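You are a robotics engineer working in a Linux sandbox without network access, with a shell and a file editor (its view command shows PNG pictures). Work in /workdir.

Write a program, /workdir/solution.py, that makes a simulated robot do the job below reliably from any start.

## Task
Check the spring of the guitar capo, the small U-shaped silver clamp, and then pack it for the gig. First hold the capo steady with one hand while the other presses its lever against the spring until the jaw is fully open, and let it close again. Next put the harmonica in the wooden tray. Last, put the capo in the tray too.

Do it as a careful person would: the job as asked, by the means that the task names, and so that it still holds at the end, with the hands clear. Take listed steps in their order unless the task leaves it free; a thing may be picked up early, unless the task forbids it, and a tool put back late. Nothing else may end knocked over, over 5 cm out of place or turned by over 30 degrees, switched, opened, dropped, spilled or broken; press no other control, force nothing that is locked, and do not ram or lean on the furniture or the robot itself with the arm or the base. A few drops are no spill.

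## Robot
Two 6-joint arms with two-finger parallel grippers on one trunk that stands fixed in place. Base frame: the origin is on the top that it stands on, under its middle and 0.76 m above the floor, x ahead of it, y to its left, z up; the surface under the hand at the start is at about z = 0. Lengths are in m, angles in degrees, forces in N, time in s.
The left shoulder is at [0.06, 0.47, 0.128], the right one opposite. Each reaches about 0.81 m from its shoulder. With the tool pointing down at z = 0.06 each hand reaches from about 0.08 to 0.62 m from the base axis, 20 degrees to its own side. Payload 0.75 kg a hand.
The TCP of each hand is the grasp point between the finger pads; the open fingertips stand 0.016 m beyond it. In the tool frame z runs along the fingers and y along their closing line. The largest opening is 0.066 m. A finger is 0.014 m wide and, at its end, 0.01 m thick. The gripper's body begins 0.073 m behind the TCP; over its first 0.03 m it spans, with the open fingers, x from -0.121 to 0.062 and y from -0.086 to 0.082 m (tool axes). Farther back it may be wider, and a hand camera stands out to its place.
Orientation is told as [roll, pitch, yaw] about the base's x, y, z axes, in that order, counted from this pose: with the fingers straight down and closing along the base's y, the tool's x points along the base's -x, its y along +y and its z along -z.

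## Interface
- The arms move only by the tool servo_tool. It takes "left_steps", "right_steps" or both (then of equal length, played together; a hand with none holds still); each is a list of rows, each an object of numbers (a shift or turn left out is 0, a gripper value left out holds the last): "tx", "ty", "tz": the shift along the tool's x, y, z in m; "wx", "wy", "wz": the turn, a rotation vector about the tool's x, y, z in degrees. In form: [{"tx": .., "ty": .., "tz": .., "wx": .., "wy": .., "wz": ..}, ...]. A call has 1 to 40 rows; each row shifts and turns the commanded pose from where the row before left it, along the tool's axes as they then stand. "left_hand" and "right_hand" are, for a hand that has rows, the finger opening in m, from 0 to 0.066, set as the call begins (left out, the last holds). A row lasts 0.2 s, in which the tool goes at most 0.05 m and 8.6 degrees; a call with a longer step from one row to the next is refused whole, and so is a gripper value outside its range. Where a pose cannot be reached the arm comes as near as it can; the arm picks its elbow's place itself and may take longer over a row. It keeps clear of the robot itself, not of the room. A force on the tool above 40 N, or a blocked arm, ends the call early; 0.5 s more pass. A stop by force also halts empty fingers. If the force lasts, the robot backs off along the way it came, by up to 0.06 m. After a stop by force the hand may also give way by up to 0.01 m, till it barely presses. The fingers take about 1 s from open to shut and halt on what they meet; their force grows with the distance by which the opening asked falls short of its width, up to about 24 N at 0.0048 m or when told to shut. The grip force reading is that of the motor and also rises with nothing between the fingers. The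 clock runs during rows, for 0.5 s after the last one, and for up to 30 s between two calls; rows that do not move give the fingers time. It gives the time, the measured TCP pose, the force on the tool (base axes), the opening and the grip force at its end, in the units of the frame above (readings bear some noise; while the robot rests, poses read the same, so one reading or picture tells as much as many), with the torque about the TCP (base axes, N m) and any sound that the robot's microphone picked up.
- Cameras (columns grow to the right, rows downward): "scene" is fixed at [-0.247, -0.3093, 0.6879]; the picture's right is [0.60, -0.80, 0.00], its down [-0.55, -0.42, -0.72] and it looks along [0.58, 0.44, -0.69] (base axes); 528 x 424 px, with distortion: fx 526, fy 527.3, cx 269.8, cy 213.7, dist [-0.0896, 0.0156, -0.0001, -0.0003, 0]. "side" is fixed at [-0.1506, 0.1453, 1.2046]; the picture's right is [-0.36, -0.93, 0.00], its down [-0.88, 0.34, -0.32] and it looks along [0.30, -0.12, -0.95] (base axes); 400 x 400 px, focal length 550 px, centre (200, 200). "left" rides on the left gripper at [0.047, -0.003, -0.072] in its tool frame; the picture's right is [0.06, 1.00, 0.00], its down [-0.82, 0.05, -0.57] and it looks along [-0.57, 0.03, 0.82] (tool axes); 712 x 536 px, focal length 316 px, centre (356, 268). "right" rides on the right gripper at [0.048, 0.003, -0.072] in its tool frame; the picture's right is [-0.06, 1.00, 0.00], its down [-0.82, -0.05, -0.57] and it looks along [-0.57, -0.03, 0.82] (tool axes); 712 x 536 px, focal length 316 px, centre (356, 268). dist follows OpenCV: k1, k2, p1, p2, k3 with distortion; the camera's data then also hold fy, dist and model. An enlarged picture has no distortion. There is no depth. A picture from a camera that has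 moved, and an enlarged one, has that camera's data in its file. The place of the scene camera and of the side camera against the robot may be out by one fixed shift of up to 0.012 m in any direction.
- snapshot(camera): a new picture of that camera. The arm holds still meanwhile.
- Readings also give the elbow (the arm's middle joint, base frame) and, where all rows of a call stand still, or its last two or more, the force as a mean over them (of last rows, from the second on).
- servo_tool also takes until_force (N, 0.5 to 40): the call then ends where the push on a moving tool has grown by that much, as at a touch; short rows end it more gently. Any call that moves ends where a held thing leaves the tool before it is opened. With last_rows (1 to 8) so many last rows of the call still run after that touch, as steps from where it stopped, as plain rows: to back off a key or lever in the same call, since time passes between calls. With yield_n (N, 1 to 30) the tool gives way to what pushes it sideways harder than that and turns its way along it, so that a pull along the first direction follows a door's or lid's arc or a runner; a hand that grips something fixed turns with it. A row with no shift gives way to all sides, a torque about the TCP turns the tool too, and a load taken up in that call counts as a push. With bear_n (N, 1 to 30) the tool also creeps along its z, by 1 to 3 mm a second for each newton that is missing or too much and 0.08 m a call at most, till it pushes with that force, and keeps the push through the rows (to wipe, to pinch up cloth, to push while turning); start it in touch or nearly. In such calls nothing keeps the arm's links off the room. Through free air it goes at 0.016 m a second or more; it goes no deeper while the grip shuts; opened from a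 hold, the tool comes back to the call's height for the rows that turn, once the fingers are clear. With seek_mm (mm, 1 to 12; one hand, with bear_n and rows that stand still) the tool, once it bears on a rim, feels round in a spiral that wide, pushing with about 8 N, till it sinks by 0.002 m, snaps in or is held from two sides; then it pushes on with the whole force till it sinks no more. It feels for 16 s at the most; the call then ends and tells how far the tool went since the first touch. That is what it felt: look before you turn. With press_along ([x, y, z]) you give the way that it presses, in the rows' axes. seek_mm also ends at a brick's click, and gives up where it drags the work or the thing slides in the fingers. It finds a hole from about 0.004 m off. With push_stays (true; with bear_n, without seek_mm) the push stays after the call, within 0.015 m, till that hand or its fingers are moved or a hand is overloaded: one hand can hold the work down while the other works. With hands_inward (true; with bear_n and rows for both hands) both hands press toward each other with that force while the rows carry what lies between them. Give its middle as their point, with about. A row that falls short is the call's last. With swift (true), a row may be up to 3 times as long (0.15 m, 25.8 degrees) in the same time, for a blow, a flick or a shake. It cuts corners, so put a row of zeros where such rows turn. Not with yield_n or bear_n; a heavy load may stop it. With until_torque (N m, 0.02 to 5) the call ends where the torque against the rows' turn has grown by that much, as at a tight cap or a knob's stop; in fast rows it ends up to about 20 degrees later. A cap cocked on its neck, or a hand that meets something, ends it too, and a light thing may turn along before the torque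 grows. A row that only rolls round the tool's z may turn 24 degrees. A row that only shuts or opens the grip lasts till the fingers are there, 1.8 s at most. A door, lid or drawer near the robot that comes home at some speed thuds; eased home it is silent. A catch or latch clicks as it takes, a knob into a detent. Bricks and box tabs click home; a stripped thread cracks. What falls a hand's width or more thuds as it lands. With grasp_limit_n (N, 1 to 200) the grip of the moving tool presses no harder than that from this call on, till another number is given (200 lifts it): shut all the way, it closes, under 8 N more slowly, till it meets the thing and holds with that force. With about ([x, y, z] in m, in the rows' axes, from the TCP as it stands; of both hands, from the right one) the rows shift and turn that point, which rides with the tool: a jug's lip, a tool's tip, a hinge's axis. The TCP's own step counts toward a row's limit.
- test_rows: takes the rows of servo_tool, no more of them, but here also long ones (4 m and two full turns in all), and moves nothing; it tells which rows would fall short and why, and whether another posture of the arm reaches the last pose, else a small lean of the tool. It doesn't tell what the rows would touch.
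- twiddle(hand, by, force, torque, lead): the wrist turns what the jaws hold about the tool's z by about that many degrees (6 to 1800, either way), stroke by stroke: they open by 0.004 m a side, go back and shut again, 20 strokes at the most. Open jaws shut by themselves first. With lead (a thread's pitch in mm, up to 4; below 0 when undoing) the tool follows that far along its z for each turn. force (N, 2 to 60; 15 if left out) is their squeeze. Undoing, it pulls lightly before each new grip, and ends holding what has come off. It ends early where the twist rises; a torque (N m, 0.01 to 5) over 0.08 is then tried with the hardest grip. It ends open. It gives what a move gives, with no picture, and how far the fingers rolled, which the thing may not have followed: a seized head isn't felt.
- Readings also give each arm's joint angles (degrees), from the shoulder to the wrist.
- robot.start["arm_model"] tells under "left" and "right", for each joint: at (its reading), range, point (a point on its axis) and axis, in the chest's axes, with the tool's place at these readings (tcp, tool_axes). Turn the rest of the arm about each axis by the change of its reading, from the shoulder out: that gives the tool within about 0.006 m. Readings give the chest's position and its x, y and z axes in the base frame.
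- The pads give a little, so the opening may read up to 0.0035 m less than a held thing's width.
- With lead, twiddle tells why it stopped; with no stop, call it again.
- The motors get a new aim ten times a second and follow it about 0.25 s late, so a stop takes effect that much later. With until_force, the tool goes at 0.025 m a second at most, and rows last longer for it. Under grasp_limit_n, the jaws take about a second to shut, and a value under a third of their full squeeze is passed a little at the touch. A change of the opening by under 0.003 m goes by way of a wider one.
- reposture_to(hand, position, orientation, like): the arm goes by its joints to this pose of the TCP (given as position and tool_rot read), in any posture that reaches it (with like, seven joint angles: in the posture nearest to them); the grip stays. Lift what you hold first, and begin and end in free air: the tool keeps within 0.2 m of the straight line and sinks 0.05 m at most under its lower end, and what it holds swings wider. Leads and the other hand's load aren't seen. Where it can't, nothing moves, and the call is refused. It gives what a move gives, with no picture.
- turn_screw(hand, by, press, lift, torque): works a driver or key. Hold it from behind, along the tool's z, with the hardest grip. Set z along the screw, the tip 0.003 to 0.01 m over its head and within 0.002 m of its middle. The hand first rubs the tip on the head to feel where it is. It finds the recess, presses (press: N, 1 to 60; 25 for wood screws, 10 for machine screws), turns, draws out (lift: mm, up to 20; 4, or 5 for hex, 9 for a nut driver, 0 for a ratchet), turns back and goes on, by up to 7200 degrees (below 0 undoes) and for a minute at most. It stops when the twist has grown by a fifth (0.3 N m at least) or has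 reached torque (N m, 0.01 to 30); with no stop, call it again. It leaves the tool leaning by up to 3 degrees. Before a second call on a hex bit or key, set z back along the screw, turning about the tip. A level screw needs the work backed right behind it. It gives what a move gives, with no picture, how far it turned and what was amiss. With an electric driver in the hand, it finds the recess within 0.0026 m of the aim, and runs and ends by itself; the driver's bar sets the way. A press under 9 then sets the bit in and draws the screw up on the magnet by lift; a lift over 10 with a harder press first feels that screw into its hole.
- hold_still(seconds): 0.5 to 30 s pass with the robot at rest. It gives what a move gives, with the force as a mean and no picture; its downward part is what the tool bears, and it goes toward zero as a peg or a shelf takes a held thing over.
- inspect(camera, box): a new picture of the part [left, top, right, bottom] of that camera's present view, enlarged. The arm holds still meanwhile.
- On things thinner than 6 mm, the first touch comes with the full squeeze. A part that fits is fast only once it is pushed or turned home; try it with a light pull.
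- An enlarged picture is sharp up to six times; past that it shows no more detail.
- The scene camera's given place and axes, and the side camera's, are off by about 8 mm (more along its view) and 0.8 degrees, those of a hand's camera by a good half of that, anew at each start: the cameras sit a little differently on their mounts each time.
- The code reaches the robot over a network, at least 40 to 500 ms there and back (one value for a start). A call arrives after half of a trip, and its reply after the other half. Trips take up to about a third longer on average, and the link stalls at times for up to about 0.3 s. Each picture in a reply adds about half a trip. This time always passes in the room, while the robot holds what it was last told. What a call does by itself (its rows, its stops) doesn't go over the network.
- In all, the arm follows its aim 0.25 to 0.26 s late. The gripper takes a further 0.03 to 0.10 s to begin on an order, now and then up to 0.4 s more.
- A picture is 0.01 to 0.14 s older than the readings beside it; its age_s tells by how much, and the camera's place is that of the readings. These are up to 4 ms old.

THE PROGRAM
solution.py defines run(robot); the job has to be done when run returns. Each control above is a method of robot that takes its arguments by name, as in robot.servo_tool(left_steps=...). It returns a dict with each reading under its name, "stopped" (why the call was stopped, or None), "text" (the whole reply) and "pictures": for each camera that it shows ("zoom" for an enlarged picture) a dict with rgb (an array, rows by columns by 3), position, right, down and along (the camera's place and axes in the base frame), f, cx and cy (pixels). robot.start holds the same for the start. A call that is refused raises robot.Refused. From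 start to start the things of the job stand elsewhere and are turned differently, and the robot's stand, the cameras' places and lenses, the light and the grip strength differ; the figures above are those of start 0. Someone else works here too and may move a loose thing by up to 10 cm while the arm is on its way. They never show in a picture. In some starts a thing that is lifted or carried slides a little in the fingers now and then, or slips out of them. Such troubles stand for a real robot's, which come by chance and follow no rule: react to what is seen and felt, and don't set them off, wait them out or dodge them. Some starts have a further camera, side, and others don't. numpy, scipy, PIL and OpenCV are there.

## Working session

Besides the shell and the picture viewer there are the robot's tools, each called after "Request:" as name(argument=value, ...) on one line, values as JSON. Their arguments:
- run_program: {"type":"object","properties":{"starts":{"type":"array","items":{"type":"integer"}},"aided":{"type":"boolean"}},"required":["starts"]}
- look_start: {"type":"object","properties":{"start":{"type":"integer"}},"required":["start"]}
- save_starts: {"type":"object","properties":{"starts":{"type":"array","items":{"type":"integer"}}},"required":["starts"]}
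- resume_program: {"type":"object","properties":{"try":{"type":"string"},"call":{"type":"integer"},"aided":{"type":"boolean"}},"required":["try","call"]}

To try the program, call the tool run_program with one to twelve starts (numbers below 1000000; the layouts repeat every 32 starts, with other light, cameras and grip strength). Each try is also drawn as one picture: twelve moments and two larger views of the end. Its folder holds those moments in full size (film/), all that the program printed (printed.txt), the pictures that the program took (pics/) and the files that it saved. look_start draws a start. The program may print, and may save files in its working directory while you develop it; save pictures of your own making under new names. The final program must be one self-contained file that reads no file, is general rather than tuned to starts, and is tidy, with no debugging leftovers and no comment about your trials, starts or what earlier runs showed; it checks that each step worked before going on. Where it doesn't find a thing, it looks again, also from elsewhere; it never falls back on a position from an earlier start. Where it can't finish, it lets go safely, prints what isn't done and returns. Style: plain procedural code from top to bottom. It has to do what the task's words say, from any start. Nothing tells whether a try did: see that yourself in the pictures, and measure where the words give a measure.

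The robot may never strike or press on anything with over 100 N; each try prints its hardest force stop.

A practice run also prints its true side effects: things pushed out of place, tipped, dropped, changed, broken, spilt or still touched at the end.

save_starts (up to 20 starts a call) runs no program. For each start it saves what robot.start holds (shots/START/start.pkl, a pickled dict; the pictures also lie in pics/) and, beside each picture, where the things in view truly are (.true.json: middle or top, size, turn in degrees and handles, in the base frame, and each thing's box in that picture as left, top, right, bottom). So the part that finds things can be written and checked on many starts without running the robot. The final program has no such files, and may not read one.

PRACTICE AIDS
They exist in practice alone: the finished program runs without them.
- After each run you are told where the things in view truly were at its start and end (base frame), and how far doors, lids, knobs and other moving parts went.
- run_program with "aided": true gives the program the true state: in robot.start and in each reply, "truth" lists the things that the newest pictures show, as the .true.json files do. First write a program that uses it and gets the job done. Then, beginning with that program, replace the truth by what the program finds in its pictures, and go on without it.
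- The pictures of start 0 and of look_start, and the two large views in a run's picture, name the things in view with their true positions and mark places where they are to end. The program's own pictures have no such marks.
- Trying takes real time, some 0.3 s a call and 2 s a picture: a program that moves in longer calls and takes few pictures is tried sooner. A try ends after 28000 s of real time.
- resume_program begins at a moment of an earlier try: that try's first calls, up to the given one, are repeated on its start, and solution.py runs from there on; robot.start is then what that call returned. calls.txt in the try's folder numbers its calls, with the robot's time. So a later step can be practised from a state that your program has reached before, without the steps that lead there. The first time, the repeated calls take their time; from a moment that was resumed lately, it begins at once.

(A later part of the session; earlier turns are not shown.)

Request:
run_program(starts=[38,27,70,2,8,14], aided=true)

```text
start 38: the program ran to its end; ended at 300 s after 125 calls; force stops 0; side effects: none; picture: runs/038_start38/film.png
truly, at the start (base frame, m): guitar capo middle [0.384, -0.078, 0.006], turned -34.0 degrees; capo jaw middle [0.376, -0.089, 0.006], turned to -0.0 degrees (shut 0.0, open 25.0); harmonica middle [0.178, 0.319, 0.011], turned -17.0 degrees; wooden tray top [0.22, 0.03, 0.006], turned 0.0 degrees; drive gain knob middle [0.216, -0.148, 0.043], turned to 135.0 degrees (shut 0.0, open 270.0); drive tone knob middle [0.216, -0.182, 0.043], turned to 135.0 degrees (shut 0.0, open 270.0); patch lead plug middle [0.249, -0.181, 0.018], turned -90.0 degrees; aa battery middle [0.35, 0.0, 0.007], turned 0.0 degrees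; patch lead middle [0.308, -0.225, 0.011]; drive pedal middle [0.18, -0.165, 0.018], turned -90.0 degrees; drive pedal footswitch middle [0.144, -0.165, 0.046], slid to -0.0 (shut 0.0, open 0.002); echo time knob middle [0.216, -0.268, 0.043], turned to 135.0 degrees (shut 0.0, open 270.0); wooden tray middle [0.22, 0.03, 0.023], turned 0.0 degrees; patch lead plug middle [0.249, -0.269, 0.018], turned -90.0 degrees; echo mix knob middle [0.216, -0.302, 0.043], turned to 135.0 degrees (shut 0.0, open 270.0); echo pedal middle [0.18, -0.285, 0.018], turned -90.0 degrees
truly, at the end (base frame, m): guitar capo middle [0.276, 0.019, 0.012], turned 133.0 degrees; capo jaw middle [0.287, 0.029, 0.012], turned to -0.0 degrees (shut 0.0, open 25.0); harmonica middle [0.189, 0.023, 0.017], turned 42.0 degrees; wooden tray top [0.22, 0.03, 0.006], turned 0.0 degrees; patch lead middle [0.308, -0.225, 0.011]; patch lead plug middle [0.249, -0.269, 0.018], turned -90.0 degrees; echo time knob middle [0.216, -0.268, 0.043], turned to 135.0 degrees (shut 0.0, open 270.0); patch lead plug middle [0.249, -0.181, 0.018], turned -90.0 degrees; drive tone knob middle [0.216, -0.182, 0.043], turned to 135.0 degrees (shut 0.0, open 270.0); echo mix knob middle [0.216, -0.302, 0.043], turned to 135.0 degrees (shut 0.0, open 270.0); drive gain knob middle [0.216, -0.148, 0.043], turned to 135.0 degrees (shut 0.0, open 270.0); echo pedal middle [0.18, -0.285, 0.018], turned -90.0 degrees; pick tin middle [0.32, 0.52, 0.012], turned 0.0 degrees; guitar pick middle [0.305, 0.519, 0.005], turned 0.0 degrees; drive pedal middle [0.18, -0.165, 0.018], turned -90.0 degrees; guitar pick middle [0.335, 0.521, 0.005], turned -180.0 degrees
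truly, parts that move: capo jaw turns from 0 (shut) to 25 (open) degrees: -0 at the start, -0 to 25 on the way, -0 at the end; drive gain knob turns from 0 (shut) to 270 (open) degrees: 135 at the start, 135 to 135 on the way, 135 at the end; drive tone knob turns from 0 (shut) to 270 (open) degrees: 135 at the start, 135 to 135 on the way, 135 at the end; drive pedal footswitch slides from 0 (shut) to 2 (open) mm: -0 at the start, -0 to -0 on the way, -0 at the end; echo time knob turns from 0 (shut) to 270 (open) degrees: 135 at the start, 135 to 135 on the way, 135 at the end; echo mix knob turns from 0 (shut) to 270 (open) degrees: 135 at the start, 135 to 135 on the way, 135 at the end; echo pedal footswitch slides from 0 (shut) to 2 (open) mm: -0 at the start, -0 to -0 on the way, -0 at the end; power strip switch turns from -12 (shut) to 12 (open) degrees: 12 at the start, 12 to 12 on the way, 12 at the end
All done.

start 27: the program ran to its end; ended at 364 s after 175 calls; force stops 0; side effects: none; picture: runs/038_start27/film.png
truly, at the start (base frame, m): guitar capo middle [0.424, -0.167, 0.006], turned 146.0 degrees; capo jaw middle [0.432, -0.155, 0.006], turned to -0.0 degrees (shut 0.0, open 25.0); harmonica middle [0.259, 0.17, 0.011], turned 88.0 degrees; wooden tray top [0.22, -0.02, 0.006], turned 0.0 degrees; patch lead middle [0.308, -0.275, 0.011]; patch lead plug middle [0.249, -0.231, 0.018], turned -90.0 degrees; drive tone knob middle [0.216, -0.232, 0.043], turned to 135.0 degrees (shut 0.0, open 270.0); drive gain knob middle [0.216, -0.198, 0.043], turned to 135.0 degrees (shut 0.0, open 270.0); patch lead plug middle [0.249, -0.319, 0.018], turned -90.0 degrees; echo time knob middle [0.216, -0.318, 0.043],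 turned to 135.0 degrees (shut 0.0, open 270.0); aa battery middle [0.35, -0.05, 0.007], turned 0.0 degrees; wooden tray middle [0.22, -0.02, 0.023], turned 0.0 degrees; echo mix knob middle [0.216, -0.352, 0.043], turned to 135.0 degrees (shut 0.0, open 270.0); drive pedal middle [0.18, -0.215, 0.018], turned -90.0 degrees; echo pedal middle [0.18, -0.335, 0.018], turned -90.0 degrees; echo pedal footswitch middle [0.144, -0.335, 0.046], slid to -0.0 (shut 0.0, open 0.002)
truly, at the end (base frame, m): guitar capo middle [0.276, -0.028, 0.012], turned 128.0 degrees; capo jaw middle [0.288, -0.02, 0.012], turned to -0.0 degrees (shut 0.0, open 25.0); harmonica middle [0.189, -0.017, 0.017], turned -139.0 degrees; wooden tray top [0.22, -0.02, 0.006], turned 0.0 degrees; patch lead middle [0.308, -0.275, 0.011]; patch lead plug middle [0.249, -0.231, 0.018], turned -90.0 degrees; drive tone knob middle [0.216, -0.232, 0.043], turned to 135.0 degrees (shut 0.0, open 270.0); drive gain knob middle [0.216, -0.198, 0.043], turned to 135.0 degrees (shut 0.0, open 270.0); patch lead plug middle [0.249, -0.319, 0.018], turned -90.0 degrees; echo time knob middle [0.216, -0.318, 0.043], turned to 135.0 degrees (shut 0.0, open 270.0); pick tin middle [0.32, 0.47, 0.012], turned 0.0 degrees; guitar pick middle [0.305, 0.469, 0.005], turned 0.0 degrees; guitar pick middle [0.335, 0.471, 0.005], turned -180.0 degrees; echo mix knob middle [0.216, -0.352, 0.043], turned to 135.0 degrees (shut 0.0, open 270.0); drive pedal middle [0.18, -0.215, 0.018], turned -90.0 degrees; aa battery middle [0.35, -0.05, 0.007], turned 0.0 degrees
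truly, parts that move: capo jaw turns from 0 (shut) to 25 (open) degrees: -0 at the start, -0 to 25 on the way, -0 at the end; drive tone knob turns from 0 (shut) to 270 (open) degrees: 135 at the start, 135 to 135 on the way, 135 at the end; drive gain knob turns from 0 (shut) to 270 (open) degrees: 135 at the start, 135 to 135 on the way, 135 at the end; echo time knob turns from 0 (shut) to 270 (open) degrees: 135 at the start, 135 to 135 on the way, 135 at the end; echo mix knob turns from 0 (shut) to 270 (open) degrees: 135 at the start, 135 to 135 on the way, 135 at the end; echo pedal footswitch slides from 0 (shut) to 2 (open) mm: -0 at the start, -0 to -0 on the way, -0 at the end; drive pedal footswitch slides from 0 (shut) to 2 (open) mm: -0 at the start, -0 to -0 on the way, -0 at the end; power strip switch turns from -12 (shut) to 12 (open) degrees: 12 at the start, 12 to 12 on the way, 12 at the end
All done.

start 70: the program ran to its end; ended at 296 s after 145 calls; force stops 0; side effects: none; picture: runs/038_start70/film.png
truly, at the start (base frame, m): guitar capo middle [0.384, -0.078, 0.006], turned -34.0 degrees; capo jaw middle [0.376, -0.089, 0.006], turned to -0.0 degrees (shut 0.0, open 25.0); harmonica middle [0.178, 0.319, 0.011], turned -17.0 degrees; wooden tray top [0.22, 0.03, 0.006], turned 0.0 degrees; drive gain knob middle [0.216, -0.148, 0.043], turned to 135.0 degrees (shut 0.0, open 270.0); wooden tray middle [0.22, 0.03, 0.023], turned 0.0 degrees; drive tone knob middle [0.216, -0.182, 0.043], turned to 135.0 degrees (shut 0.0, open 270.0); aa battery middle [0.35, 0.0, 0.007], turned 0.0 degrees; patch lead plug middle [0.249, -0.181, 0.018], turned -90.0 degrees; drive pedal footswitch middle [0.144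, -0.165, 0.046], slid to -0.0 (shut 0.0, open 0.002); drive pedal middle [0.18, -0.165, 0.018], turned -90.0 degrees; patch lead middle [0.308, -0.225, 0.011]; echo time knob middle [0.216, -0.268, 0.043], turned to 135.0 degrees (shut 0.0, open 270.0); patch lead plug middle [0.249, -0.269, 0.018], turned -90.0 degrees; echo pedal middle [0.18, -0.285, 0.018], turned -90.0 degrees; guitar pick middle [0.335, 0.521, 0.005], turned -180.0 degrees
truly, at the end (base frame, m): guitar capo middle [0.278, 0.026, 0.012], turned 129.0 degrees; capo jaw middle [0.289, 0.034, 0.012], turned to -0.0 degrees (shut 0.0, open 25.0); harmonica middle [0.189, 0.028, 0.017], turned 41.0 degrees; wooden tray top [0.22, 0.03, 0.006], turned 0.0 degrees; patch lead middle [0.308, -0.225, 0.011]; patch lead plug middle [0.249, -0.269, 0.018], turned -90.0 degrees; echo time knob middle [0.216, -0.268, 0.043], turned to 135.0 degrees (shut 0.0, open 270.0); patch lead plug middle [0.249, -0.181, 0.018], turned -90.0 degrees; drive tone knob middle [0.216, -0.182, 0.043], turned to 135.0 degrees (shut 0.0, open 270.0); echo mix knob middle [0.216, -0.302, 0.043], turned to 135.0 degrees (shut 0.0, open 270.0); drive gain knob middle [0.216, -0.148, 0.043], turned to 135.0 degrees (shut 0.0, open 270.0); echo pedal middle [0.18, -0.285, 0.018], turned -90.0 degrees; pick tin middle [0.32, 0.52, 0.012], turned 0.0 degrees; guitar pick middle [0.305, 0.519, 0.005], turned 0.0 degrees; guitar pick middle [0.335, 0.521, 0.005], turned -180.0 degrees; drive pedal middle [0.18, -0.165, 0.018], turned -90.0 degrees
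truly, parts that move: capo jaw turns from 0 (shut) to 25 (open) degrees: -0 at the start, -0 to 25 on the way, -0 at the end; drive gain knob turns from 0 (shut) to 270 (open) degrees: 135 at the start, 135 to 135 on the way, 135 at the end; drive tone knob turns from 0 (shut) to 270 (open) degrees: 135 at the start, 135 to 135 on the way, 135 at the end; drive pedal footswitch slides from 0 (shut) to 2 (open) mm: -0 at the start, -0 to -0 on the way, -0 at the end; echo time knob turns from 0 (shut) to 270 (open) degrees: 135 at the start, 135 to 135 on the way, 135 at the end; echo mix knob turns from 0 (shut) to 270 (open) degrees: 135 at the start, 135 to 135 on the way, 135 at the end; echo pedal footswitch slides from 0 (shut) to 2 (open) mm: -0 at the start, -0 to -0 on the way, -0 at the end; power strip switch turns from -12 (shut) to 12 (open) degrees: 12 at the start, 12 to 12 on the way, 12 at the end
All done.

start 2: the program ran to its end; ended at 265 s after 117 calls; force stops 0; side effects: car box was pushed out of place; picture: runs/038_start2/film.png
truly, at the start (base frame, m): guitar capo middle [0.446, -0.025, 0.006], turned 103.0 degrees; capo jaw middle [0.46, -0.022, 0.006], turned to -0.0 degrees (shut 0.0, open 25.0); harmonica middle [0.159, 0.352, 0.011], turned -70.0 degrees; wooden tray top [0.22, 0.08, 0.006], turned 0.0 degrees; drive gain knob middle [0.216, -0.098, 0.043], turned to 135.0 degrees (shut 0.0, open 270.0); aa battery middle [0.35, 0.05, 0.007], turned 0.0 degrees; drive tone knob middle [0.216, -0.132, 0.043], turned to 135.0 degrees (shut 0.0, open 270.0); wooden tray middle [0.22, 0.08, 0.023], turned 0.0 degrees; patch lead plug middle [0.249, -0.131, 0.018], turned -90.0 degrees; drive pedal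 footswitch middle [0.144, -0.115, 0.046], slid to -0.0 (shut 0.0, open 0.002); drive pedal middle [0.18, -0.115, 0.018], turned -90.0 degrees; patch lead middle [0.308, -0.175, 0.011]; echo time knob middle [0.216, -0.218, 0.043], turned to 135.0 degrees (shut 0.0, open 270.0); patch lead plug middle [0.249, -0.219, 0.018], turned -90.0 degrees; echo mix knob middle [0.216, -0.252, 0.043], turned to 135.0 degrees (shut 0.0, open 270.0); echo pedal footswitch middle [0.144, -0.235, 0.046], slid to -0.0 (shut 0.0, open 0.002)
truly, at the end (base frame, m): guitar capo middle [0.294, 0.008, 0.012], turned 153.0 degrees; capo jaw middle [0.301, 0.02, 0.012], turned to -0.0 degrees (shut 0.0, open 25.0); harmonica middle [0.213, -0.019, 0.017], turned 61.0 degrees; wooden tray top [0.24, -0.002, 0.006], turned 19.0 degrees; patch lead middle [0.309, -0.176, 0.011]; patch lead plug middle [0.249, -0.219, 0.018], turned -90.0 degrees; echo mix knob middle [0.216, -0.252, 0.043], turned to 135.0 degrees (shut 0.0, open 270.0); echo time knob middle [0.216, -0.218, 0.043], turned to 135.0 degrees (shut 0.0, open 270.0); patch lead plug middle [0.251, -0.137, 0.018], turned -84.0 degrees; drive tone knob middle [0.218, -0.141, 0.043], turned to 135.0 degrees (shut 0.0, open 270.0); drive gain knob middle [0.214, -0.107, 0.043], turned to 135.0 degrees (shut 0.0, open 270.0); echo pedal middle [0.18, -0.235, 0.018], turned -90.0 degrees; echo pedal footswitch middle [0.144, -0.235, 0.046], slid to -0.0 (shut 0.0, open 0.002); drive pedal middle [0.18, -0.128, 0.018], turned -84.0 degrees; drive pedal footswitch middle [0.144, -0.131, 0.046], slid to -0.0 (shut 0.0, open 0.002); pick tin middle [0.32, 0.57, 0.012], turned 0.0 degrees
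truly, parts that move: capo jaw turns from 0 (shut) to 25 (open) degrees: -0 at the start, -0 to 25 on the way, -0 at the end; drive gain knob turns from 0 (shut) to 270 (open) degrees: 135 at the start, 135 to 135 on the way, 135 at the end; drive tone knob turns from 0 (shut) to 270 (open) degrees: 135 at the start, 135 to 135 on the way, 135 at the end; drive pedal footswitch slides from 0 (shut) to 2 (open) mm: -0 at the start, -0 to -0 on the way, -0 at the end; echo time knob turns from 0 (shut) to 270 (open) degrees: 135 at the start, 135 to 135 on the way, 135 at the end; echo mix knob turns from 0 (shut) to 270 (open) degrees: 135 at the start, 135 to 135 on the way, 135 at the end; echo pedal footswitch slides from 0 (shut) to 2 (open) mm: -0 at the start, -0 to -0 on the way, -0 at the end; power strip switch turns from -12 (shut) to 12 (open) degrees: 12 at the start, 12 to 12 on the way, 12 at the end
All done.

start 8: the program ran to its end; ended at 241 s after 105 calls; force stops 0; side effects: none; picture: runs/038_start8/film.png
truly, at the start (base frame, m): guitar capo middle [0.388, -0.003, 0.006], turned -19.0 degrees; capo jaw middle [0.383, -0.016, 0.006], turned to -0.0 degrees (shut 0.0, open 25.0); harmonica middle [0.19, 0.235, 0.011], turned 30.0 degrees; wooden tray top [0.17, 0.03, 0.006], turned 0.0 degrees; drive gain knob middle [0.166, -0.148, 0.043], turned to 135.0 degrees (shut 0.0, open 270.0); aa battery middle [0.3, 0.0, 0.007], turned 0.0 degrees; drive tone knob middle [0.166, -0.182, 0.043], turned to 135.0 degrees (shut 0.0, open 270.0); patch lead plug middle [0.199, -0.181, 0.018], turned -90.0 degrees; wooden tray middle [0.17, 0.03, 0.023], turned 0.0 degrees; patch lead middle [0.258, -0.225, 0.011];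 drive pedal middle [0.13, -0.165, 0.018], turned -90.0 degrees; drive pedal footswitch middle [0.094, -0.165, 0.046], slid to -0.0 (shut 0.0, open 0.002); power strip switch middle [0.502, 0.365, 0.04], turned to 12.0 degrees (shut -12.0, open 12.0); echo time knob middle [0.166, -0.268, 0.043], turned to 135.0 degrees (shut 0.0, open 270.0); patch lead plug middle [0.199, -0.269, 0.018], turned -90.0 degrees; echo mix knob middle [0.166, -0.302, 0.043], turned to 135.0 degrees (shut 0.0, open 270.0)
truly, at the end (base frame, m): guitar capo middle [0.224, 0.024, 0.012], turned 130.0 degrees; capo jaw middle [0.235, 0.033, 0.012], turned to -0.0 degrees (shut 0.0, open 25.0); harmonica middle [0.133, 0.027, 0.017], turned -139.0 degrees; wooden tray top [0.17, 0.03, 0.006], turned 0.0 degrees; patch lead middle [0.258, -0.225, 0.011]; power strip switch middle [0.502, 0.365, 0.04], turned to 12.0 degrees (shut -12.0, open 12.0); patch lead plug middle [0.199, -0.269, 0.018], turned -90.0 degrees; patch lead plug middle [0.199, -0.181, 0.018], turned -90.0 degrees; echo time knob middle [0.166, -0.268, 0.043], turned to 135.0 degrees (shut 0.0, open 270.0); drive tone knob middle [0.166, -0.182, 0.043], turned to 135.0 degrees (shut 0.0, open 270.0); echo mix knob middle [0.166, -0.302, 0.043], turned to 135.0 degrees (shut 0.0, open 270.0); pick tin middle [0.27, 0.52, 0.012], turned 0.0 degrees; guitar pick middle [0.285, 0.521, 0.005], turned -180.0 degrees; drive gain knob middle [0.166, -0.148, 0.043], turned to 135.0 degrees (shut 0.0, open 270.0); guitar pick middle [0.255, 0.519, 0.005], turned 0.0 degrees; echo pedal middle [0.13, -0.285, 0.018], turned -90.0 degrees
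truly, parts that move: capo jaw turns from 0 (shut) to 25 (open) degrees: -0 at the start, -0 to 25 on the way, -0 at the end; drive gain knob turns from 0 (shut) to 270 (open) degrees: 135 at the start, 135 to 135 on the way, 135 at the end; drive tone knob turns from 0 (shut) to 270 (open) degrees: 135 at the start, 135 to 135 on the way, 135 at the end; drive pedal footswitch slides from 0 (shut) to 2 (open) mm: -0 at the start, -0 to -0 on the way, -0 at the end; power strip switch turns from -12 (shut) to 12 (open) degrees: 12 at the start, 12 to 12 on the way, 12 at the end; echo time knob turns from 0 (shut) to 270 (open) degrees: 135 at the start, 135 to 135 on the way, 135 at the end; echo mix knob turns from 0 (shut) to 270 (open) degrees: 135 at the start, 135 to 135 on the way, 135 at the end; echo pedal footswitch slides from 0 (shut) to 2 (open) mm: -0 at the start, -0 to -0 on the way, -0 at the end
All done.

start 14: the program ran to its end; ended at 347 s after 146 calls; force stops 0; side effects: none; picture: runs/038_start14/film.png
truly, at the start (base frame, m): guitar capo middle [0.284, -0.05, 0.006], turned -115.0 degrees; capo jaw middle [0.272, -0.043, 0.006], turned to -0.0 degrees (shut 0.0, open 25.0); harmonica middle [0.099, 0.277, 0.011], turned 134.0 degrees; wooden tray top [0.17, 0.08, 0.006], turned 0.0 degrees; drive gain knob middle [0.166, -0.098, 0.043], turned to 135.0 degrees (shut 0.0, open 270.0); aa battery middle [0.3, 0.05, 0.007], turned 0.0 degrees; drive tone knob middle [0.166, -0.132, 0.043], turned to 135.0 degrees (shut 0.0, open 270.0); patch lead plug middle [0.199, -0.131, 0.018], turned -90.0 degrees; patch lead middle [0.258, -0.175, 0.011]; wooden tray middle [0.17, 0.08, 0.023], turned 0.0 degrees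; drive pedal middle [0.13, -0.115, 0.018], turned -90.0 degrees; drive pedal footswitch middle [0.094, -0.115, 0.046], slid to -0.0 (shut 0.0, open 0.002); echo time knob middle [0.166, -0.218, 0.043], turned to 135.0 degrees (shut 0.0, open 270.0); patch lead plug middle [0.199, -0.219, 0.018], turned -90.0 degrees; echo mix knob middle [0.166, -0.252, 0.043], turned to 135.0 degrees (shut 0.0, open 270.0); echo pedal middle [0.13, -0.235, 0.018], turned -90.0 degrees
truly, at the end (base frame, m): guitar capo middle [0.217, 0.069, 0.012], turned 132.0 degrees; capo jaw middle [0.228, 0.078, 0.012], turned to -0.0 degrees (shut 0.0, open 25.0); harmonica middle [0.136, 0.081, 0.017], turned -140.0 degrees; wooden tray top [0.168, 0.077, 0.006], turned -2.0 degrees; patch lead middle [0.258, -0.175, 0.011]; patch lead plug middle [0.199, -0.219, 0.018], turned -90.0 degrees; echo mix knob middle [0.166, -0.252, 0.043], turned to 135.0 degrees (shut 0.0, open 270.0); echo time knob middle [0.166, -0.218, 0.043], turned to 135.0 degrees (shut 0.0, open 270.0); patch lead plug middle [0.199, -0.131, 0.018], turned -90.0 degrees; drive tone knob middle [0.166, -0.132, 0.043], turned to 135.0 degrees (shut 0.0, open 270.0); drive gain knob middle [0.166, -0.098, 0.043], turned to 135.0 degrees (shut 0.0, open 270.0); echo pedal middle [0.13, -0.235, 0.018], turned -90.0 degrees; aa battery middle [0.3, 0.05, 0.007], turned 0.0 degrees; wooden tray middle [0.168, 0.077, 0.023], turned -2.0 degrees; echo pedal footswitch middle [0.094, -0.235, 0.046], slid to -0.0 (shut 0.0, open 0.002); drive pedal middle [0.13, -0.115, 0.018], turned -90.0 degrees
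truly, parts that move: capo jaw turns from 0 (shut) to 25 (open) degrees: -0 at the start, -0 to 25 on the way, -0 at the end; drive gain knob turns from 0 (shut) to 270 (open) degrees: 135 at the start, 135 to 135 on the way, 135 at the end; drive tone knob turns from 0 (shut) to 270 (open) degrees: 135 at the start, 135 to 135 on the way, 135 at the end; drive pedal footswitch slides from 0 (shut) to 2 (open) mm: -0 at the start, -0 to -0 on the way, -0 at the end; echo time knob turns from 0 (shut) to 270 (open) degrees: 135 at the start, 135 to 135 on the way, 135 at the end; echo mix knob turns from 0 (shut) to 270 (open) degrees: 135 at the start, 135 to 135 on the way, 135 at the end; echo pedal footswitch slides from 0 (shut) to 2 (open) mm: -0 at the start, -0 to -0 on the way, -0 at the end; power strip switch turns from -12 (shut) to 12 (open) degrees: 12 at the start, 12 to 12 on the way, 12 at the end
All done.
```

```bash
cd /workdir && cp -r dev dev_038 && python rep.py 038 && wc -l dev/*.py && grep -n "^>" runs/038_start2/log.txt | head -80
```

```text
runs/038_start2 | t 264.5 search 5 downF 0 enter 1 enterF 0 trayF 1 setdown 2 seenF 0 jaw ['24.2', '0.25']
   m t:.00 .90 .90 c:.25 .61 .80 h:.70 .74 .78 | in tray (-30.6 -3.9 41.5) (53.0 -8.8 134.4)
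   press first 3.4 max 19.1/29.9 last 7.3/8.0  held x/z/tilt 11/19/1 11/19/1 11/19/1 12/18/-0 0/25/-13 -4/28/-31 7/22/-2
runs/038_start8 | t 241.1 search 4 downF 0 enter 1 enterF 0 trayF 0 setdown 2 seenF 0 jaw ['26.5', '1.10']
   m t:.88 .89 .90 c:.79 .86 .88 h:.73 .85 .88 | in tray (-33.1 -0.4 40.5) (53.3 -6.4 129.4)
   press first 4.3 max 19.4/26.6 last 4.5/8.0  held x/z/tilt 13/19/-2 14/18/-3 14/19/-2 14/18/-2 -5/24/-1 -4/24/-0 14/19/-1
runs/038_start14 | t 347.2 search 5 downF 1 enter 1 enterF 0 trayF 0 setdown 2 seenF 0 jaw ['22.7', '23.1', '0.04']
   m t:.91 .91 .92 c:.06 .23 .30 h:.41 .49 .65 | in tray (-35.6 -1.6 40.8) (49.0 -6.7 133.8)
   press first 4.6 max 21.8/33.2 last 4.7/8.0  held x/z/tilt 12/20/-2 12/19/-4 13/19/-4 13/18/-4 -0/26/0 1/28/0 12/20/-4
runs/038_start27 | t 363.6 search 5 downF 1 enter 2 enterF 1 trayF 0 setdown 2 seenF 0 jaw ['0.51', '25.1', '0.61']
   m t:.90 .91 .91 c:.05 .34 .35 h:.74 .79 .80 | in tray (-31.6 1.8 40.1) (55.4 -8.3 127.8)
   press first 4.0 max 18.4/26.6 last 7.2/8.0  held x/z/tilt 11/17/-2 11/17/-3 14/19/1 8/22/6 8/22/6 11/17/-2 10/17/-1 -3/24/2 -3/25/1 10/17/-2
runs/038_start38 | t 299.9 search 5 downF 1 enter 1 enterF 0 trayF 0 setdown 2 seenF 0 jaw ['24.3', '1.14']
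   m t:.90 .91 .91 c:.51 .76 .78 h:.07 .19 .49 | in tray (-32.8 -5.9 40.3) (54.9 -10.6 135.4)
   press first 3.3 max 17.0/26.6 last 3.4/8.0  held x/z/tilt 12/19/-9 12/19/-11 14/20/-11 14/20/-11 -3/27/1 -4/27/1 13/20/-12
runs/038_start70 | t 296.0 search 5 downF 0 enter 1 enterF 0 trayF 1 setdown 2 seenF 0 jaw ['26.7', '0.11']
   m t:.91 .91 .92 c:.43 .52 .63 h:.72 .85 .87 | in tray (-32.6 -0.7 39.5) (56.8 -3.6 130.4)
   press first 3.4 max 20.1/29.9 last 6.7/8.0  held x/z/tilt 11/20/-9 13/19/-16 11/23/-14 12/22/-15 -5/25/-2 -5/26/-2 12/19/-6 12/20/-6
    228.1 STOPPED stopped in row 5 (right hand): the held thing left the tool; the commanded pose is now the measu
   42 dev/base.py
   86 dev/dbg.py
  169 dev/find.py
  278 dev/job.py
   45 dev/kin.py
   95 dev/models.py
  247 dev/motion.py
   15 dev/p1.py
   10 dev/p10.py
   22 dev/p11.py
   20 dev/p12.py
   38 dev/p13.py
   33 dev/p14.py
   35 dev/p2.py
   16 dev/p3.py
   29 dev/p4.py
   61 dev/p5.py
   30 dev/p6.py
   47 dev/p7.py
   35 dev/p8.py
    9 dev/p9.py
  172 dev/pick.py
   95 dev/vision.py
  100 dev/x.py
 1729 total
```

```bash
cd /workdir && cat dev/motion.py
```

```text
import cv2
import numpy as np
from scipy.ndimage import gaussian_filter1d, minimum_filter1d
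from scipy.spatial.transform import Rotation

# ---------------------------------------------------------------- frames

TOOL_DOWN = np.diag([-1.0, 1.0, -1.0])


def frame(place=(0, 0, 0), turn=(0, 0, 0)):
    """A 4 x 4 pose from a place and [roll, pitch, yaw] in degrees."""
    pose = np.eye(4)
    pose[:3, :3] = Rotation.from_euler("xyz", turn, degrees=True).as_matrix()
    pose[:3, 3] = place
    return pose


def tool_frame(place, turn):
    """A tool pose; with no turn the fingers point straight down."""
    pose = frame(place, turn)
    pose[:3, :3] = pose[:3, :3] @ TOOL_DOWN
    return pose


def twist(vector):
    """The pose change for a shift (m) and a rotation vector (rad)."""
    pose = np.eye(4)
    pose[:3, :3] = cv2.Rodrigues(np.array(vector[3:6], float))[0]
    pose[:3, 3] = vector[:3]
    return pose


def untwist(pose):
    return np.r_[pose[:3, 3], Rotation.from_matrix(pose[:3, :3]).as_rotvec()]


def apply(pose, points):
    return np.asarray(points, float) @ pose[:3, :3].T + pose[:3, 3]


def shifted(pose, shift):
    return frame(shift) @ pose


def turned(pose, point, rotation):
    """A pose turned about a point by a rotation vector (rad)."""
    return frame(point) @ twist(np.r_[0, 0, 0, rotation]) @ frame(-point) @ pose


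def heading(pose):
    return np.degrees(np.arctan2(pose[1, 0], pose[0, 0]))


def nearest_turn(pose, old):
    """Of a pose and the same turned half round, the one that is closer to an older one."""
    return pose if pose[:3, 0] @ old[:3, 0] > 0 else pose @ frame(turn=[0, 0, 180])


def mirror(pose):
    """The capo on its other face has a mirrored pose; this is that pose's mirroring of y, or no change."""
    return np.diag([1, np.sign(np.linalg.det(pose)), 1, 1])


def upright(pose):
    """A pose without its mirroring, as a hand can take it: the fingers are alike on both sides."""
    return pose @ mirror(pose)


inv = np.linalg.inv

# ---------------------------------------------------------------- arms

JOINTS = [0, 1, 3, 4, 5, 6]
WRIST = np.array([0.0, 0.0, -0.2])  # where the wrist's axes meet, in tool axes
# How far (degrees) a joint's command must lead it to overcome friction, either way.
LEAD_UP = np.array([0.12, 0.65, 0.30, 0.08, 0.08, 0.08])
LEAD_DOWN = np.array([-0.14, -1.35, -0.30, -0.08, -0.18, -0.08])
LEAD_STILL = (LEAD_UP + LEAD_DOWN) / 2  # with this lead a resting arm does not creep

state = {}


def set_up(robot):
    state.clear()
    state.update(robot=robot, readings=robot.start, misses=[])
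    chest = np.array(robot.start["chest position"])
    for hand in ("left", "right"):
        model = robot.start["arm_model"][hand]
        axes = np.array(model["axis"])[JOINTS]
        home = frame(chest + model["tcp"])
        home[:3, :3] = Rotation.from_matrix(np.transpose(model["tool_axes"])).as_matrix()
        state[hand] = dict(
            at=np.array(model["at"])[JOINTS],
            points=np.array(model["point"])[JOINTS] + chest, home=home,
            axes=axes / np.linalg.norm(axes, axis=1, keepdims=True), thing=None)
        state[hand]["command"] = joints(hand)


def reading(hand, name):
    return state["readings"][hand + "_" + name]


def tool(hand):
    return tool_frame(reading(hand, "position"), reading(hand, "tool_rot"))


def forward(hand, angles):
    """The tool pose and the Jacobian at these joint angles."""
    arm, pose, axes, points = state[hand], np.eye(4), [], []
    for axis, point, turn in zip(arm["axes"], arm["points"], np.radians(angles - arm["at"])):
        axes.append(pose[:3, :3] @ axis)
        points.append(apply(pose, point))
        link = twist(np.r_[0, 0, 0, axis * turn])
        link[:3, 3] = point - link[:3, :3] @ point
        pose = pose @ link
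    pose = pose @ arm["home"]
    return pose, np.c_[np.cross(axes, pose[:3, 3] - np.array(points)), axes].T


def inverse(hand, goal, angles):
    """The joint angles near the given ones that bring the tool nearest to the goal."""
    angles = np.array(angles, float)
    for _ in range(40):
        pose, jacobian = forward(hand, angles)
        error = np.r_[goal[:3, 3] - pose[:3, 3], untwist(goal @ inv(pose))[3:]]
        if np.abs(error).max() < 3e-5:
            break
        step = np.degrees(np.linalg.solve(jacobian.T @ jacobian + 1e-5 * np.eye(6), jacobian.T @ error))
        angles += step * min(1.0, 15 / np.abs(step).max())
    return angles


def joints(hand):
    return inverse(hand, tool(hand), np.array(reading(hand, "joint angles"))[JOINTS])


def posture(hand, goal):
    """The joint angles for a goal, with the wrist's roll taken within its own range."""
    seeds = [np.r_[joints(hand)[:5], roll] for roll in range(-165, 180, 30)]
    seed = max(seeds, key=lambda angles: np.sum(forward(hand, angles)[0][:3, :3] * goal[:3, :3]))
    angles = inverse(hand, goal, seed)
    angles[5] = (angles[5] + 180) % 360 - 180
    return angles


def send(paths, opening=None):
    """Play joint commands, for one hand or both, as tool rows; False if the robot stopped on the way."""
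    steps = {}
    for hand, commands in paths.items():
        poses = [forward(hand, angles)[0] for angles in [state[hand]["command"]] + commands]
        steps[hand] = np.array([untwist(inv(a) @ b) for a, b in zip(poses, poses[1:])]) * np.repeat([1, 180 / np.pi], 3)
    lengths = [np.linalg.norm(rows.reshape(-1, 2, 3), axis=2) / [0.045, 8] for rows in steps.values()]
    parts = np.max(lengths, axis=(0, 2)).astype(int) + 1
    for first in range(0, parts.sum(), 40):
        order = {}
        for hand, rows in steps.items():
            rows = np.repeat(rows / parts[:, None], parts, axis=0)[first:first + 40].tolist()
            order[hand + "_steps"] = [dict(zip(("tx", "ty", "tz", "wx", "wy", "wz"), row)) for row in rows]
            if opening is not None:
                order[hand + "_hand"] = float(opening)
        state["readings"] = state["robot"].servo_tool(**order)
        if state["readings"]["stopped"]:
            break
    for hand, commands in paths.items():
        state[hand]["command"] = joints(hand) if state["readings"]["stopped"] else commands[-1]
    return not state["readings"]["stopped"]


def move(hand, goal, stride=0.025, opening=None):
    """Move the TCP in a straight line, each joint's command leading it by its friction."""
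    arm, begin = state[hand], tool(hand)
    first, last = joints(hand), posture(hand, goal)
    span = max(np.linalg.norm(goal[:3, 3] - begin[:3, 3]) / stride, np.abs(last - first).max() / 6,
               np.degrees(np.linalg.norm(untwist(inv(begin) @ goal)[3:])) / 6)
    count = int(1.3 * span) + 2
    angles, lead, commands = first, arm["command"] - first, []
    low, high = np.minimum(lead, LEAD_DOWN), np.maximum(lead, LEAD_UP)
    for part in np.arange(1, count + 1) / count:
        part = part - 0.3 * np.sin(2 * np.pi * part) / (2 * np.pi)
        pose = forward(hand, first + part * (last - first))[0]
        pose[:3, 3] = begin[:3, 3] + part * (goal[:3, 3] - begin[:3, 3])
        ahead = inverse(hand, pose, angles)
        lead = np.clip(lead + 15 * (ahead - angles), low, high)
        angles = ahead
        commands.append(angles + lead)
    arrived = send({hand: commands + commands[-1:] * 2}, opening)
    if arrived:
        now = joints(hand)
        lead = np.where(np.abs(now - first) > 0.5, lead, arm["command"] - now)
        arm["command"] = now + np.clip(lead, LEAD_DOWN, LEAD_UP)
    return arrived


def settle(hand, goal, within, stride=0.025, opening=None, tries=5):
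    """Move to a goal, and correct until the readings show the tool there; False if something is in the way."""
    for _ in range(tries):
        if not move(hand, goal, stride, opening):
            return False
        error = tool(hand)[:3, 3] - goal[:3, 3]
        if reading(hand, "ft_force")[2] > np.interp(error[2], [0.002, 0.003, 0.006], [100, 15, 7]):
            move(hand, shifted(tool(hand), [0, 0, error[2]]))
            return False
        if np.linalg.norm(error) < within:
            break
    return True


def steady(hand):
    send({hand: [joints(hand) + LEAD_STILL] * 3})


def set_fingers(hand, opening):
    send({hand: [state[hand]["command"]] * 7}, opening)
    return reading(hand, "opening")


def shut(hand):
    """Shut the fingers, once more from a little apart if they stay slack; gives their opening."""
    for _ in range(3):
        width = set_fingers(hand, 0)
        if reading(hand, "finger_force") > 10:
            return width
        set_fingers(hand, width + 0.008)
    return set_fingers(hand, 0)


def touch_down(hand):
    """Creep straight down until what the hand holds bears lightly on something."""
    before, rows = joints(hand), {hand + "_steps": [dict(tz=0.0)] * 18}
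    state["readings"] = state["robot"].servo_tool(**rows, bear_n=3, press_along=(-tool(hand)[2, :3]).tolist())
    now = joints(hand)
    state[hand]["command"] = now + np.clip(15 * (now - before), LEAD_DOWN, LEAD_UP)


def within_reach(hand, goal):
    """The goal, leaned outward about the fingertips and rolled back as far as the arm's limits demand."""
    shoulder, tip = state[hand]["points"][1], apply(goal, TIP)
    axis = np.cross(tip - shoulder, [0, 0, 1])
    for lean in np.radians(np.arange(0, 50)):
        pose = turned(goal, tip, lean * axis / np.linalg.norm(axis))
        if np.linalg.norm(apply(pose, WRIST) - shoulder) < 0.588:
            break
    angles, roll = posture(hand, pose), joints(hand)[5]
    if abs(angles[5]) > 175 and abs(roll) > 165:
        angles[5] = roll * 2
    return forward(hand, np.r_[angles[:5], np.clip(angles[5], -171, 171)])[0]
```

```bash
cd /workdir && cat dev/job.py
```

```text
# ---------------------------------------------------------------- checking the spring

JAW_STOP = 25.0  # degrees, with the jaw fully open
PRESENTED = tool_frame([0.41, -0.06, 0.13], [0, 72, -90])
STAND_BY = tool_frame([0.36, 0.17, 0.2], [0, 0, -90])
PRESS = frame([-0.0135, -0.0008, 0.0098], [0, 30, 0]) @ frame(-TIP)  # the left fingertips just inside the U
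SIDES = np.array([0, -1, 1, 0, 2, -2, 1, -1, 0, 3, -3]) * 0.0009  # the offsets across the U at which to feel for it


def jaw_angle():
    """The jaw's angle in degrees as the holding hand's camera shows it; None if it does not."""
    if not holding("right"):
        return None
    _, angle, match, _ = best_fit(look("right"), SHINY_CAPO, [tool("right") @ state["right"]["held"]],
                                  [0.002] * 3 + [0.04, 0.06, 0.04, 0.06], FINE, np.radians(np.arange(0, 26, 5)))
    return np.degrees(angle) if match > 0.8 else None


def well_held():
    """Whether the capo is seen to sit about square in the fingers, with the tips well down on its bar."""
    if not measure_held("right"):
        return False
    grip = inv(state["right"]["held"])
    x, y, z = apply(grip, TIP)
    askew = np.linalg.norm(untwist(tool_frame([0, 0, 0], [0, 0, 0]) @ upright(grip))[3:])
    return np.degrees(askew) < 20 and -0.003 < x < 0.021 and y > 0.008 and z < 0.009


def present_capo():
    """Hold the capo out to the left hand, open end up; if it sits askew, set it down and grip it anew."""
    for _ in range(7):
        if not pick_up("right", CAPO):
            return False
        if well_held():
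            rise("right", 0.08)
            if holding("right"):
                settle("right", PRESENTED, 0.006, stride=0.018)
                steady("right")
            if well_held():
                return True
        if holding("right"):
            rise("right", 0.07)
        if carry("right", BENCH, 0.05):
            set_down("right", BENCH)
    return False


def face_capo(aim):
    """Bring the shut left fingers before the capo's U by their own camera; gives the capo's pose, or None."""
    capo = tool("right") @ state["right"]["held"]
    move("left", STAND_BY, stride=0.035, opening=0.066)
    for back, count, step in ((0.062, 4, 0.009), (0.035, 1, 0.004), (0.018, 0, 0)):
        if not settle("left", upright(capo @ aim) @ frame([0, 0, -back]), 0.003 if count else 0.002, tries=3):
            return None
        view, grid = look("left"), step * np.arange(-count, count + 1)
        spread = [0.002 + 0.7 * step] * 3 + [0.03] * 3 + [1e-6]
        guesses = [shifted(capo, view["camera"][:3, :2] @ [x, y]) for x in grid for y in grid]
        capo = best_fit(view, SHINY_CAPO, guesses, spread, FINE[:2])[0]
        guesses = [shifted(capo, z * view["camera"][:3, 2]) for z in grid]
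        capo, _, match, _ = best_fit(view, SHINY_CAPO, guesses, spread, FINE)
        if match < 0.8 or (reading("left", "opening") > 0.003 and shut("left") > 0.003):
            return None
    return capo if well_held() else None


def enter_capo(inside, sides, give):
    """Feel the shut left fingers into the U, which they only just fit.

    Where they butt on it, the holding arm gives way; then draw back and try a little to one side."""
    holder = tool("right")[:3, 3]

    def goal(side, back):
        return shifted(inside, tool("right")[:3, 3] - holder) @ frame([0, side, -back])

    for side in sides:
        for back in (0.028, 0.028, *np.linspace(0.024, 0, 9), 0):
            if back > 0.016:
                rest = tool("right")[:3, 3]
            if not (move("left", goal(side, back), stride=0.008) and holding("right")):
                return False
            short = (inv(tool("left")) @ goal(side, 0))[2, 3]
            if short < 0.001 or (back < 0.016 and np.linalg.norm(tool("right")[:3, 3] - rest) > give):
                break
        if short < 0.0035:
            return True
    return False


def press_lever():
    """Part the left fingers so that one presses the lever to its stop, then ease it back; False if it fell short."""
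    inside = tool("left") @ mirror(state["right"]["held"])

    def part_fingers(opening, back=0.0):
        along = frame([0, -np.clip(opening - 0.01, 0, 0.02) / 2, -back])
        send({"left": [inverse("left", upright(inside @ along), joints("left")) + LEAD_STILL] * 5}, opening)
        return reading("left", "opening")

    width, stalls, opened = 0.0, 0, False
    for asked in [0.008, 0.014, *np.arange(0.02, 0.048, 0.0033)]:
        before, width = width, part_fingers(asked)
        if asked > 0.017 and asked - width < 0.001:  # no spring to be felt: the finger is off the lever
            return False
        if asked > 0.021 and width - before < 0.0017:
            stalls += 1
            opened = (jaw_angle() or 0) > JAW_STOP - 2 * min(stalls, 3)  # the more it is felt, the less need be seen
        if opened or not holding("right"):
            break
    for asked in np.linspace(width, 0.008, 4):
        part_fingers(asked, 0.003)
    shut("left")
    return opened


def leave_capo(capo):
    """Slide the shut left fingers out of the U's open end, a pull that cannot tip the capo; work them if they stick."""
    goal = shifted(tool("left"), -0.025 * capo[:3, 0])
    for _ in range(4):
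        move("left", goal, stride=0.005)
        if (tool("left") - goal)[:3, 3] @ capo[:3, 0] < 0.008:
            return
        move("left", tool("left"))
        set_fingers("left", 0.008)
        shut("left")


def check_spring():
    for attempt, shift in enumerate((0, 0.002, 0, 0.004, -0.002, 0.002) * 2):
        if not holding("right"):
            park("left")
        if not present_capo():
            return False
        aim, opened = shifted(PRESS, [shift, 0, 0]), False
        capo = face_capo(aim)
        sides = np.roll(SIDES, -4 * attempt)[:4]
        if capo is not None and enter_capo(upright(capo @ aim), sides, 0.0022 + 0.0003 * attempt):
            opened = press_lever()
            if reading("left", "opening") < 0.004:
                leave_capo(capo)
        move("left", tool("left") @ frame([0, 0, -0.05]), stride=0.012)
        closed = (jaw_angle() or 0) < 8
        move("left", STAND_BY, stride=0.035)
        if opened and closed:
            return True
    return False


# ---------------------------------------------------------------- packing

CARRY = 0.06  # a thing this far above the floor clears the tray's rim
HARMONICA_PLACE = frame([-0.032, 0.001, FLOOR], [0, 0, 41])  # in the tray's axes; leaves one end for the capo


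def hover_over_tray(hand, place):
    """Bring the held thing over a place in the tray's axes, correcting the tray's pose from there; False if it is gone."""
    for _ in range(4):
        last = state["tray"]
        if not carry(hand, last @ place, CARRY, 0.004):
            return False
        view = look_past(hand)
        tray = level(view, follow_tray(view, last))
        if tray is None:
            return False
        state["tray"] = tray
        if np.linalg.norm(((tray - last) @ place)[:2, 3]) < 0.004:
            break
    return True


def capo_place():
    """The place with the most room for the capo and the fingers, with the hand's camera over a corner of the tray."""
    grip = mirror(state["right"]["held"]) @ inv(state["right"]["held"])
    body = np.vstack([box_points(span, 3) for span, _ in CAPO["blocks"]])
    points = np.vstack([apply(grip, finger_points(0.023)), apply(mirror(state["right"]["held"]), body)])
    shifts = np.mgrid[-0.068:0.069:0.004, -0.036:0.037:0.004, FLOOR:1].reshape(3, -1).T
    far = np.linalg.norm(apply(state["tray"], shifts) - state["right"]["points"][1], axis=1)
    options = []
    for facing in range(115, 136, 5):
        yaw = facing - heading(grip @ tool_frame([0, 0, 0], [0, 0, 0]))
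        placed = apply(frame(turn=[0, 0, yaw]), points) + shifts[:, None]
        merit = room(placed) - 0.1 * np.maximum(far - 0.57, 0)
        options.append((merit.max(), yaw, shifts[merit.argmax()]))
    _, yaw, shift = max(options)
    return frame(shift, [0, 0, yaw])


def harmonica_place():
    grip = inv(state["left"]["held"])
    return nearest_turn(HARMONICA_PLACE, grip @ tool_frame([0, 0, 0], [0, 0, 0]))


def put_in_tray(hand, choose_place):
    """Set the held thing down at the chosen place in the tray's axes; False if it slips or stays held."""
    for _ in range(3):
        rise(hand, 0.095)
        if not holding(hand):
            break
        place = choose_place()
        if hover_over_tray(hand, place):
            measure_held(hand)
            if carry(hand, state["tray"] @ place, CARRY, 0.003) and set_down(hand, state["tray"] @ place):
                return True
        if not holding(hand) or search(hand, TRAY) is None:
            break
    return False


def seen_in_tray(hand, shape):
    """The pose in the tray's axes at which a thing lies inside it; None if it is not seen there."""
    for shift, turn, height in ((0.0, 0, 0.21), (0.03, 25, 0.19), (0.02, -25, 0.25)):
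        x, y = state["tray"][:2, 3]
        view = look_down(hand, x + shift, y, INWARD[hand] + turn, height)
        tray = sight(view, TRAY, (x, y), 0.13)
        pose = None if tray is None else sight(view, shape, tray[:2, 3], 0.08)
        if pose is None:
            continue
        state["tray"], inside = level(view, tray), against_tray(view, tray, pose)
        outline = apply(inside, np.vstack([box_points(span, 2) for span, _ in shape["blocks"]]))
        if np.all(np.abs(outline[:, :2]) < [0.097, 0.062]):
            state[shape["name"]] = state["tray"] @ inside
            return inside
    return None


def pack(hand, shape, choose_place):
    """Put a thing in the tray and see that it lies there; if it slips on the way, pick it up and set it down anew."""
    for _ in range(7):
        if not pick_up(hand, shape):
            break
        if put_in_tray(hand, choose_place):
            pose = seen_in_tray(hand, shape)
            if pose is not None:
                return pose
    return None if holding(hand) else seen_in_tray(hand, shape)


def pack_harmonica():
    carry("right", BENCH, 0.03)
    if search("left", TRAY) is None:
        return False
    state["packed"] = pack("left", HARMONICA, harmonica_place)
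    return state["packed"] is not None


def pack_capo():
    park("left")
    return pack("right", CAPO, capo_place) is not None


def let_go():
    """Set down whatever is still held, and take both hands away."""
    for hand, x, y in (("left", 0.38, 0.22), ("right", *BENCH[:2, 3])):
        if holding(hand):
            place = frame([x, y, 0], [0, 0, heading(tool(hand) @ state[hand]["held"])])
            rise(hand, 0.09)
            if carry(hand, place, CARRY):
                set_down(hand, place)
        park(hand)


def run(robot):
    set_up(robot)
    for hand in ("left", "right"):
        calibrate(hand, robot.start["pictures"][hand])
    steps = [("check the capo's spring", check_spring), ("put the harmonica in the tray", pack_harmonica),
             ("put the capo in the tray", pack_capo)]
    try:
        park("right")
        search("left", TRAY)
        while steps and steps[0][1]():
            steps.pop(0)
    except robot.Refused as refusal:
        print("A call was refused:", refusal)
    try:
        let_go()
    except robot.Refused as refusal:
        print("A call was refused:", refusal)
    print("Not done: " + "; ".join(name for name, _ in steps) if steps else "All done.")
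```

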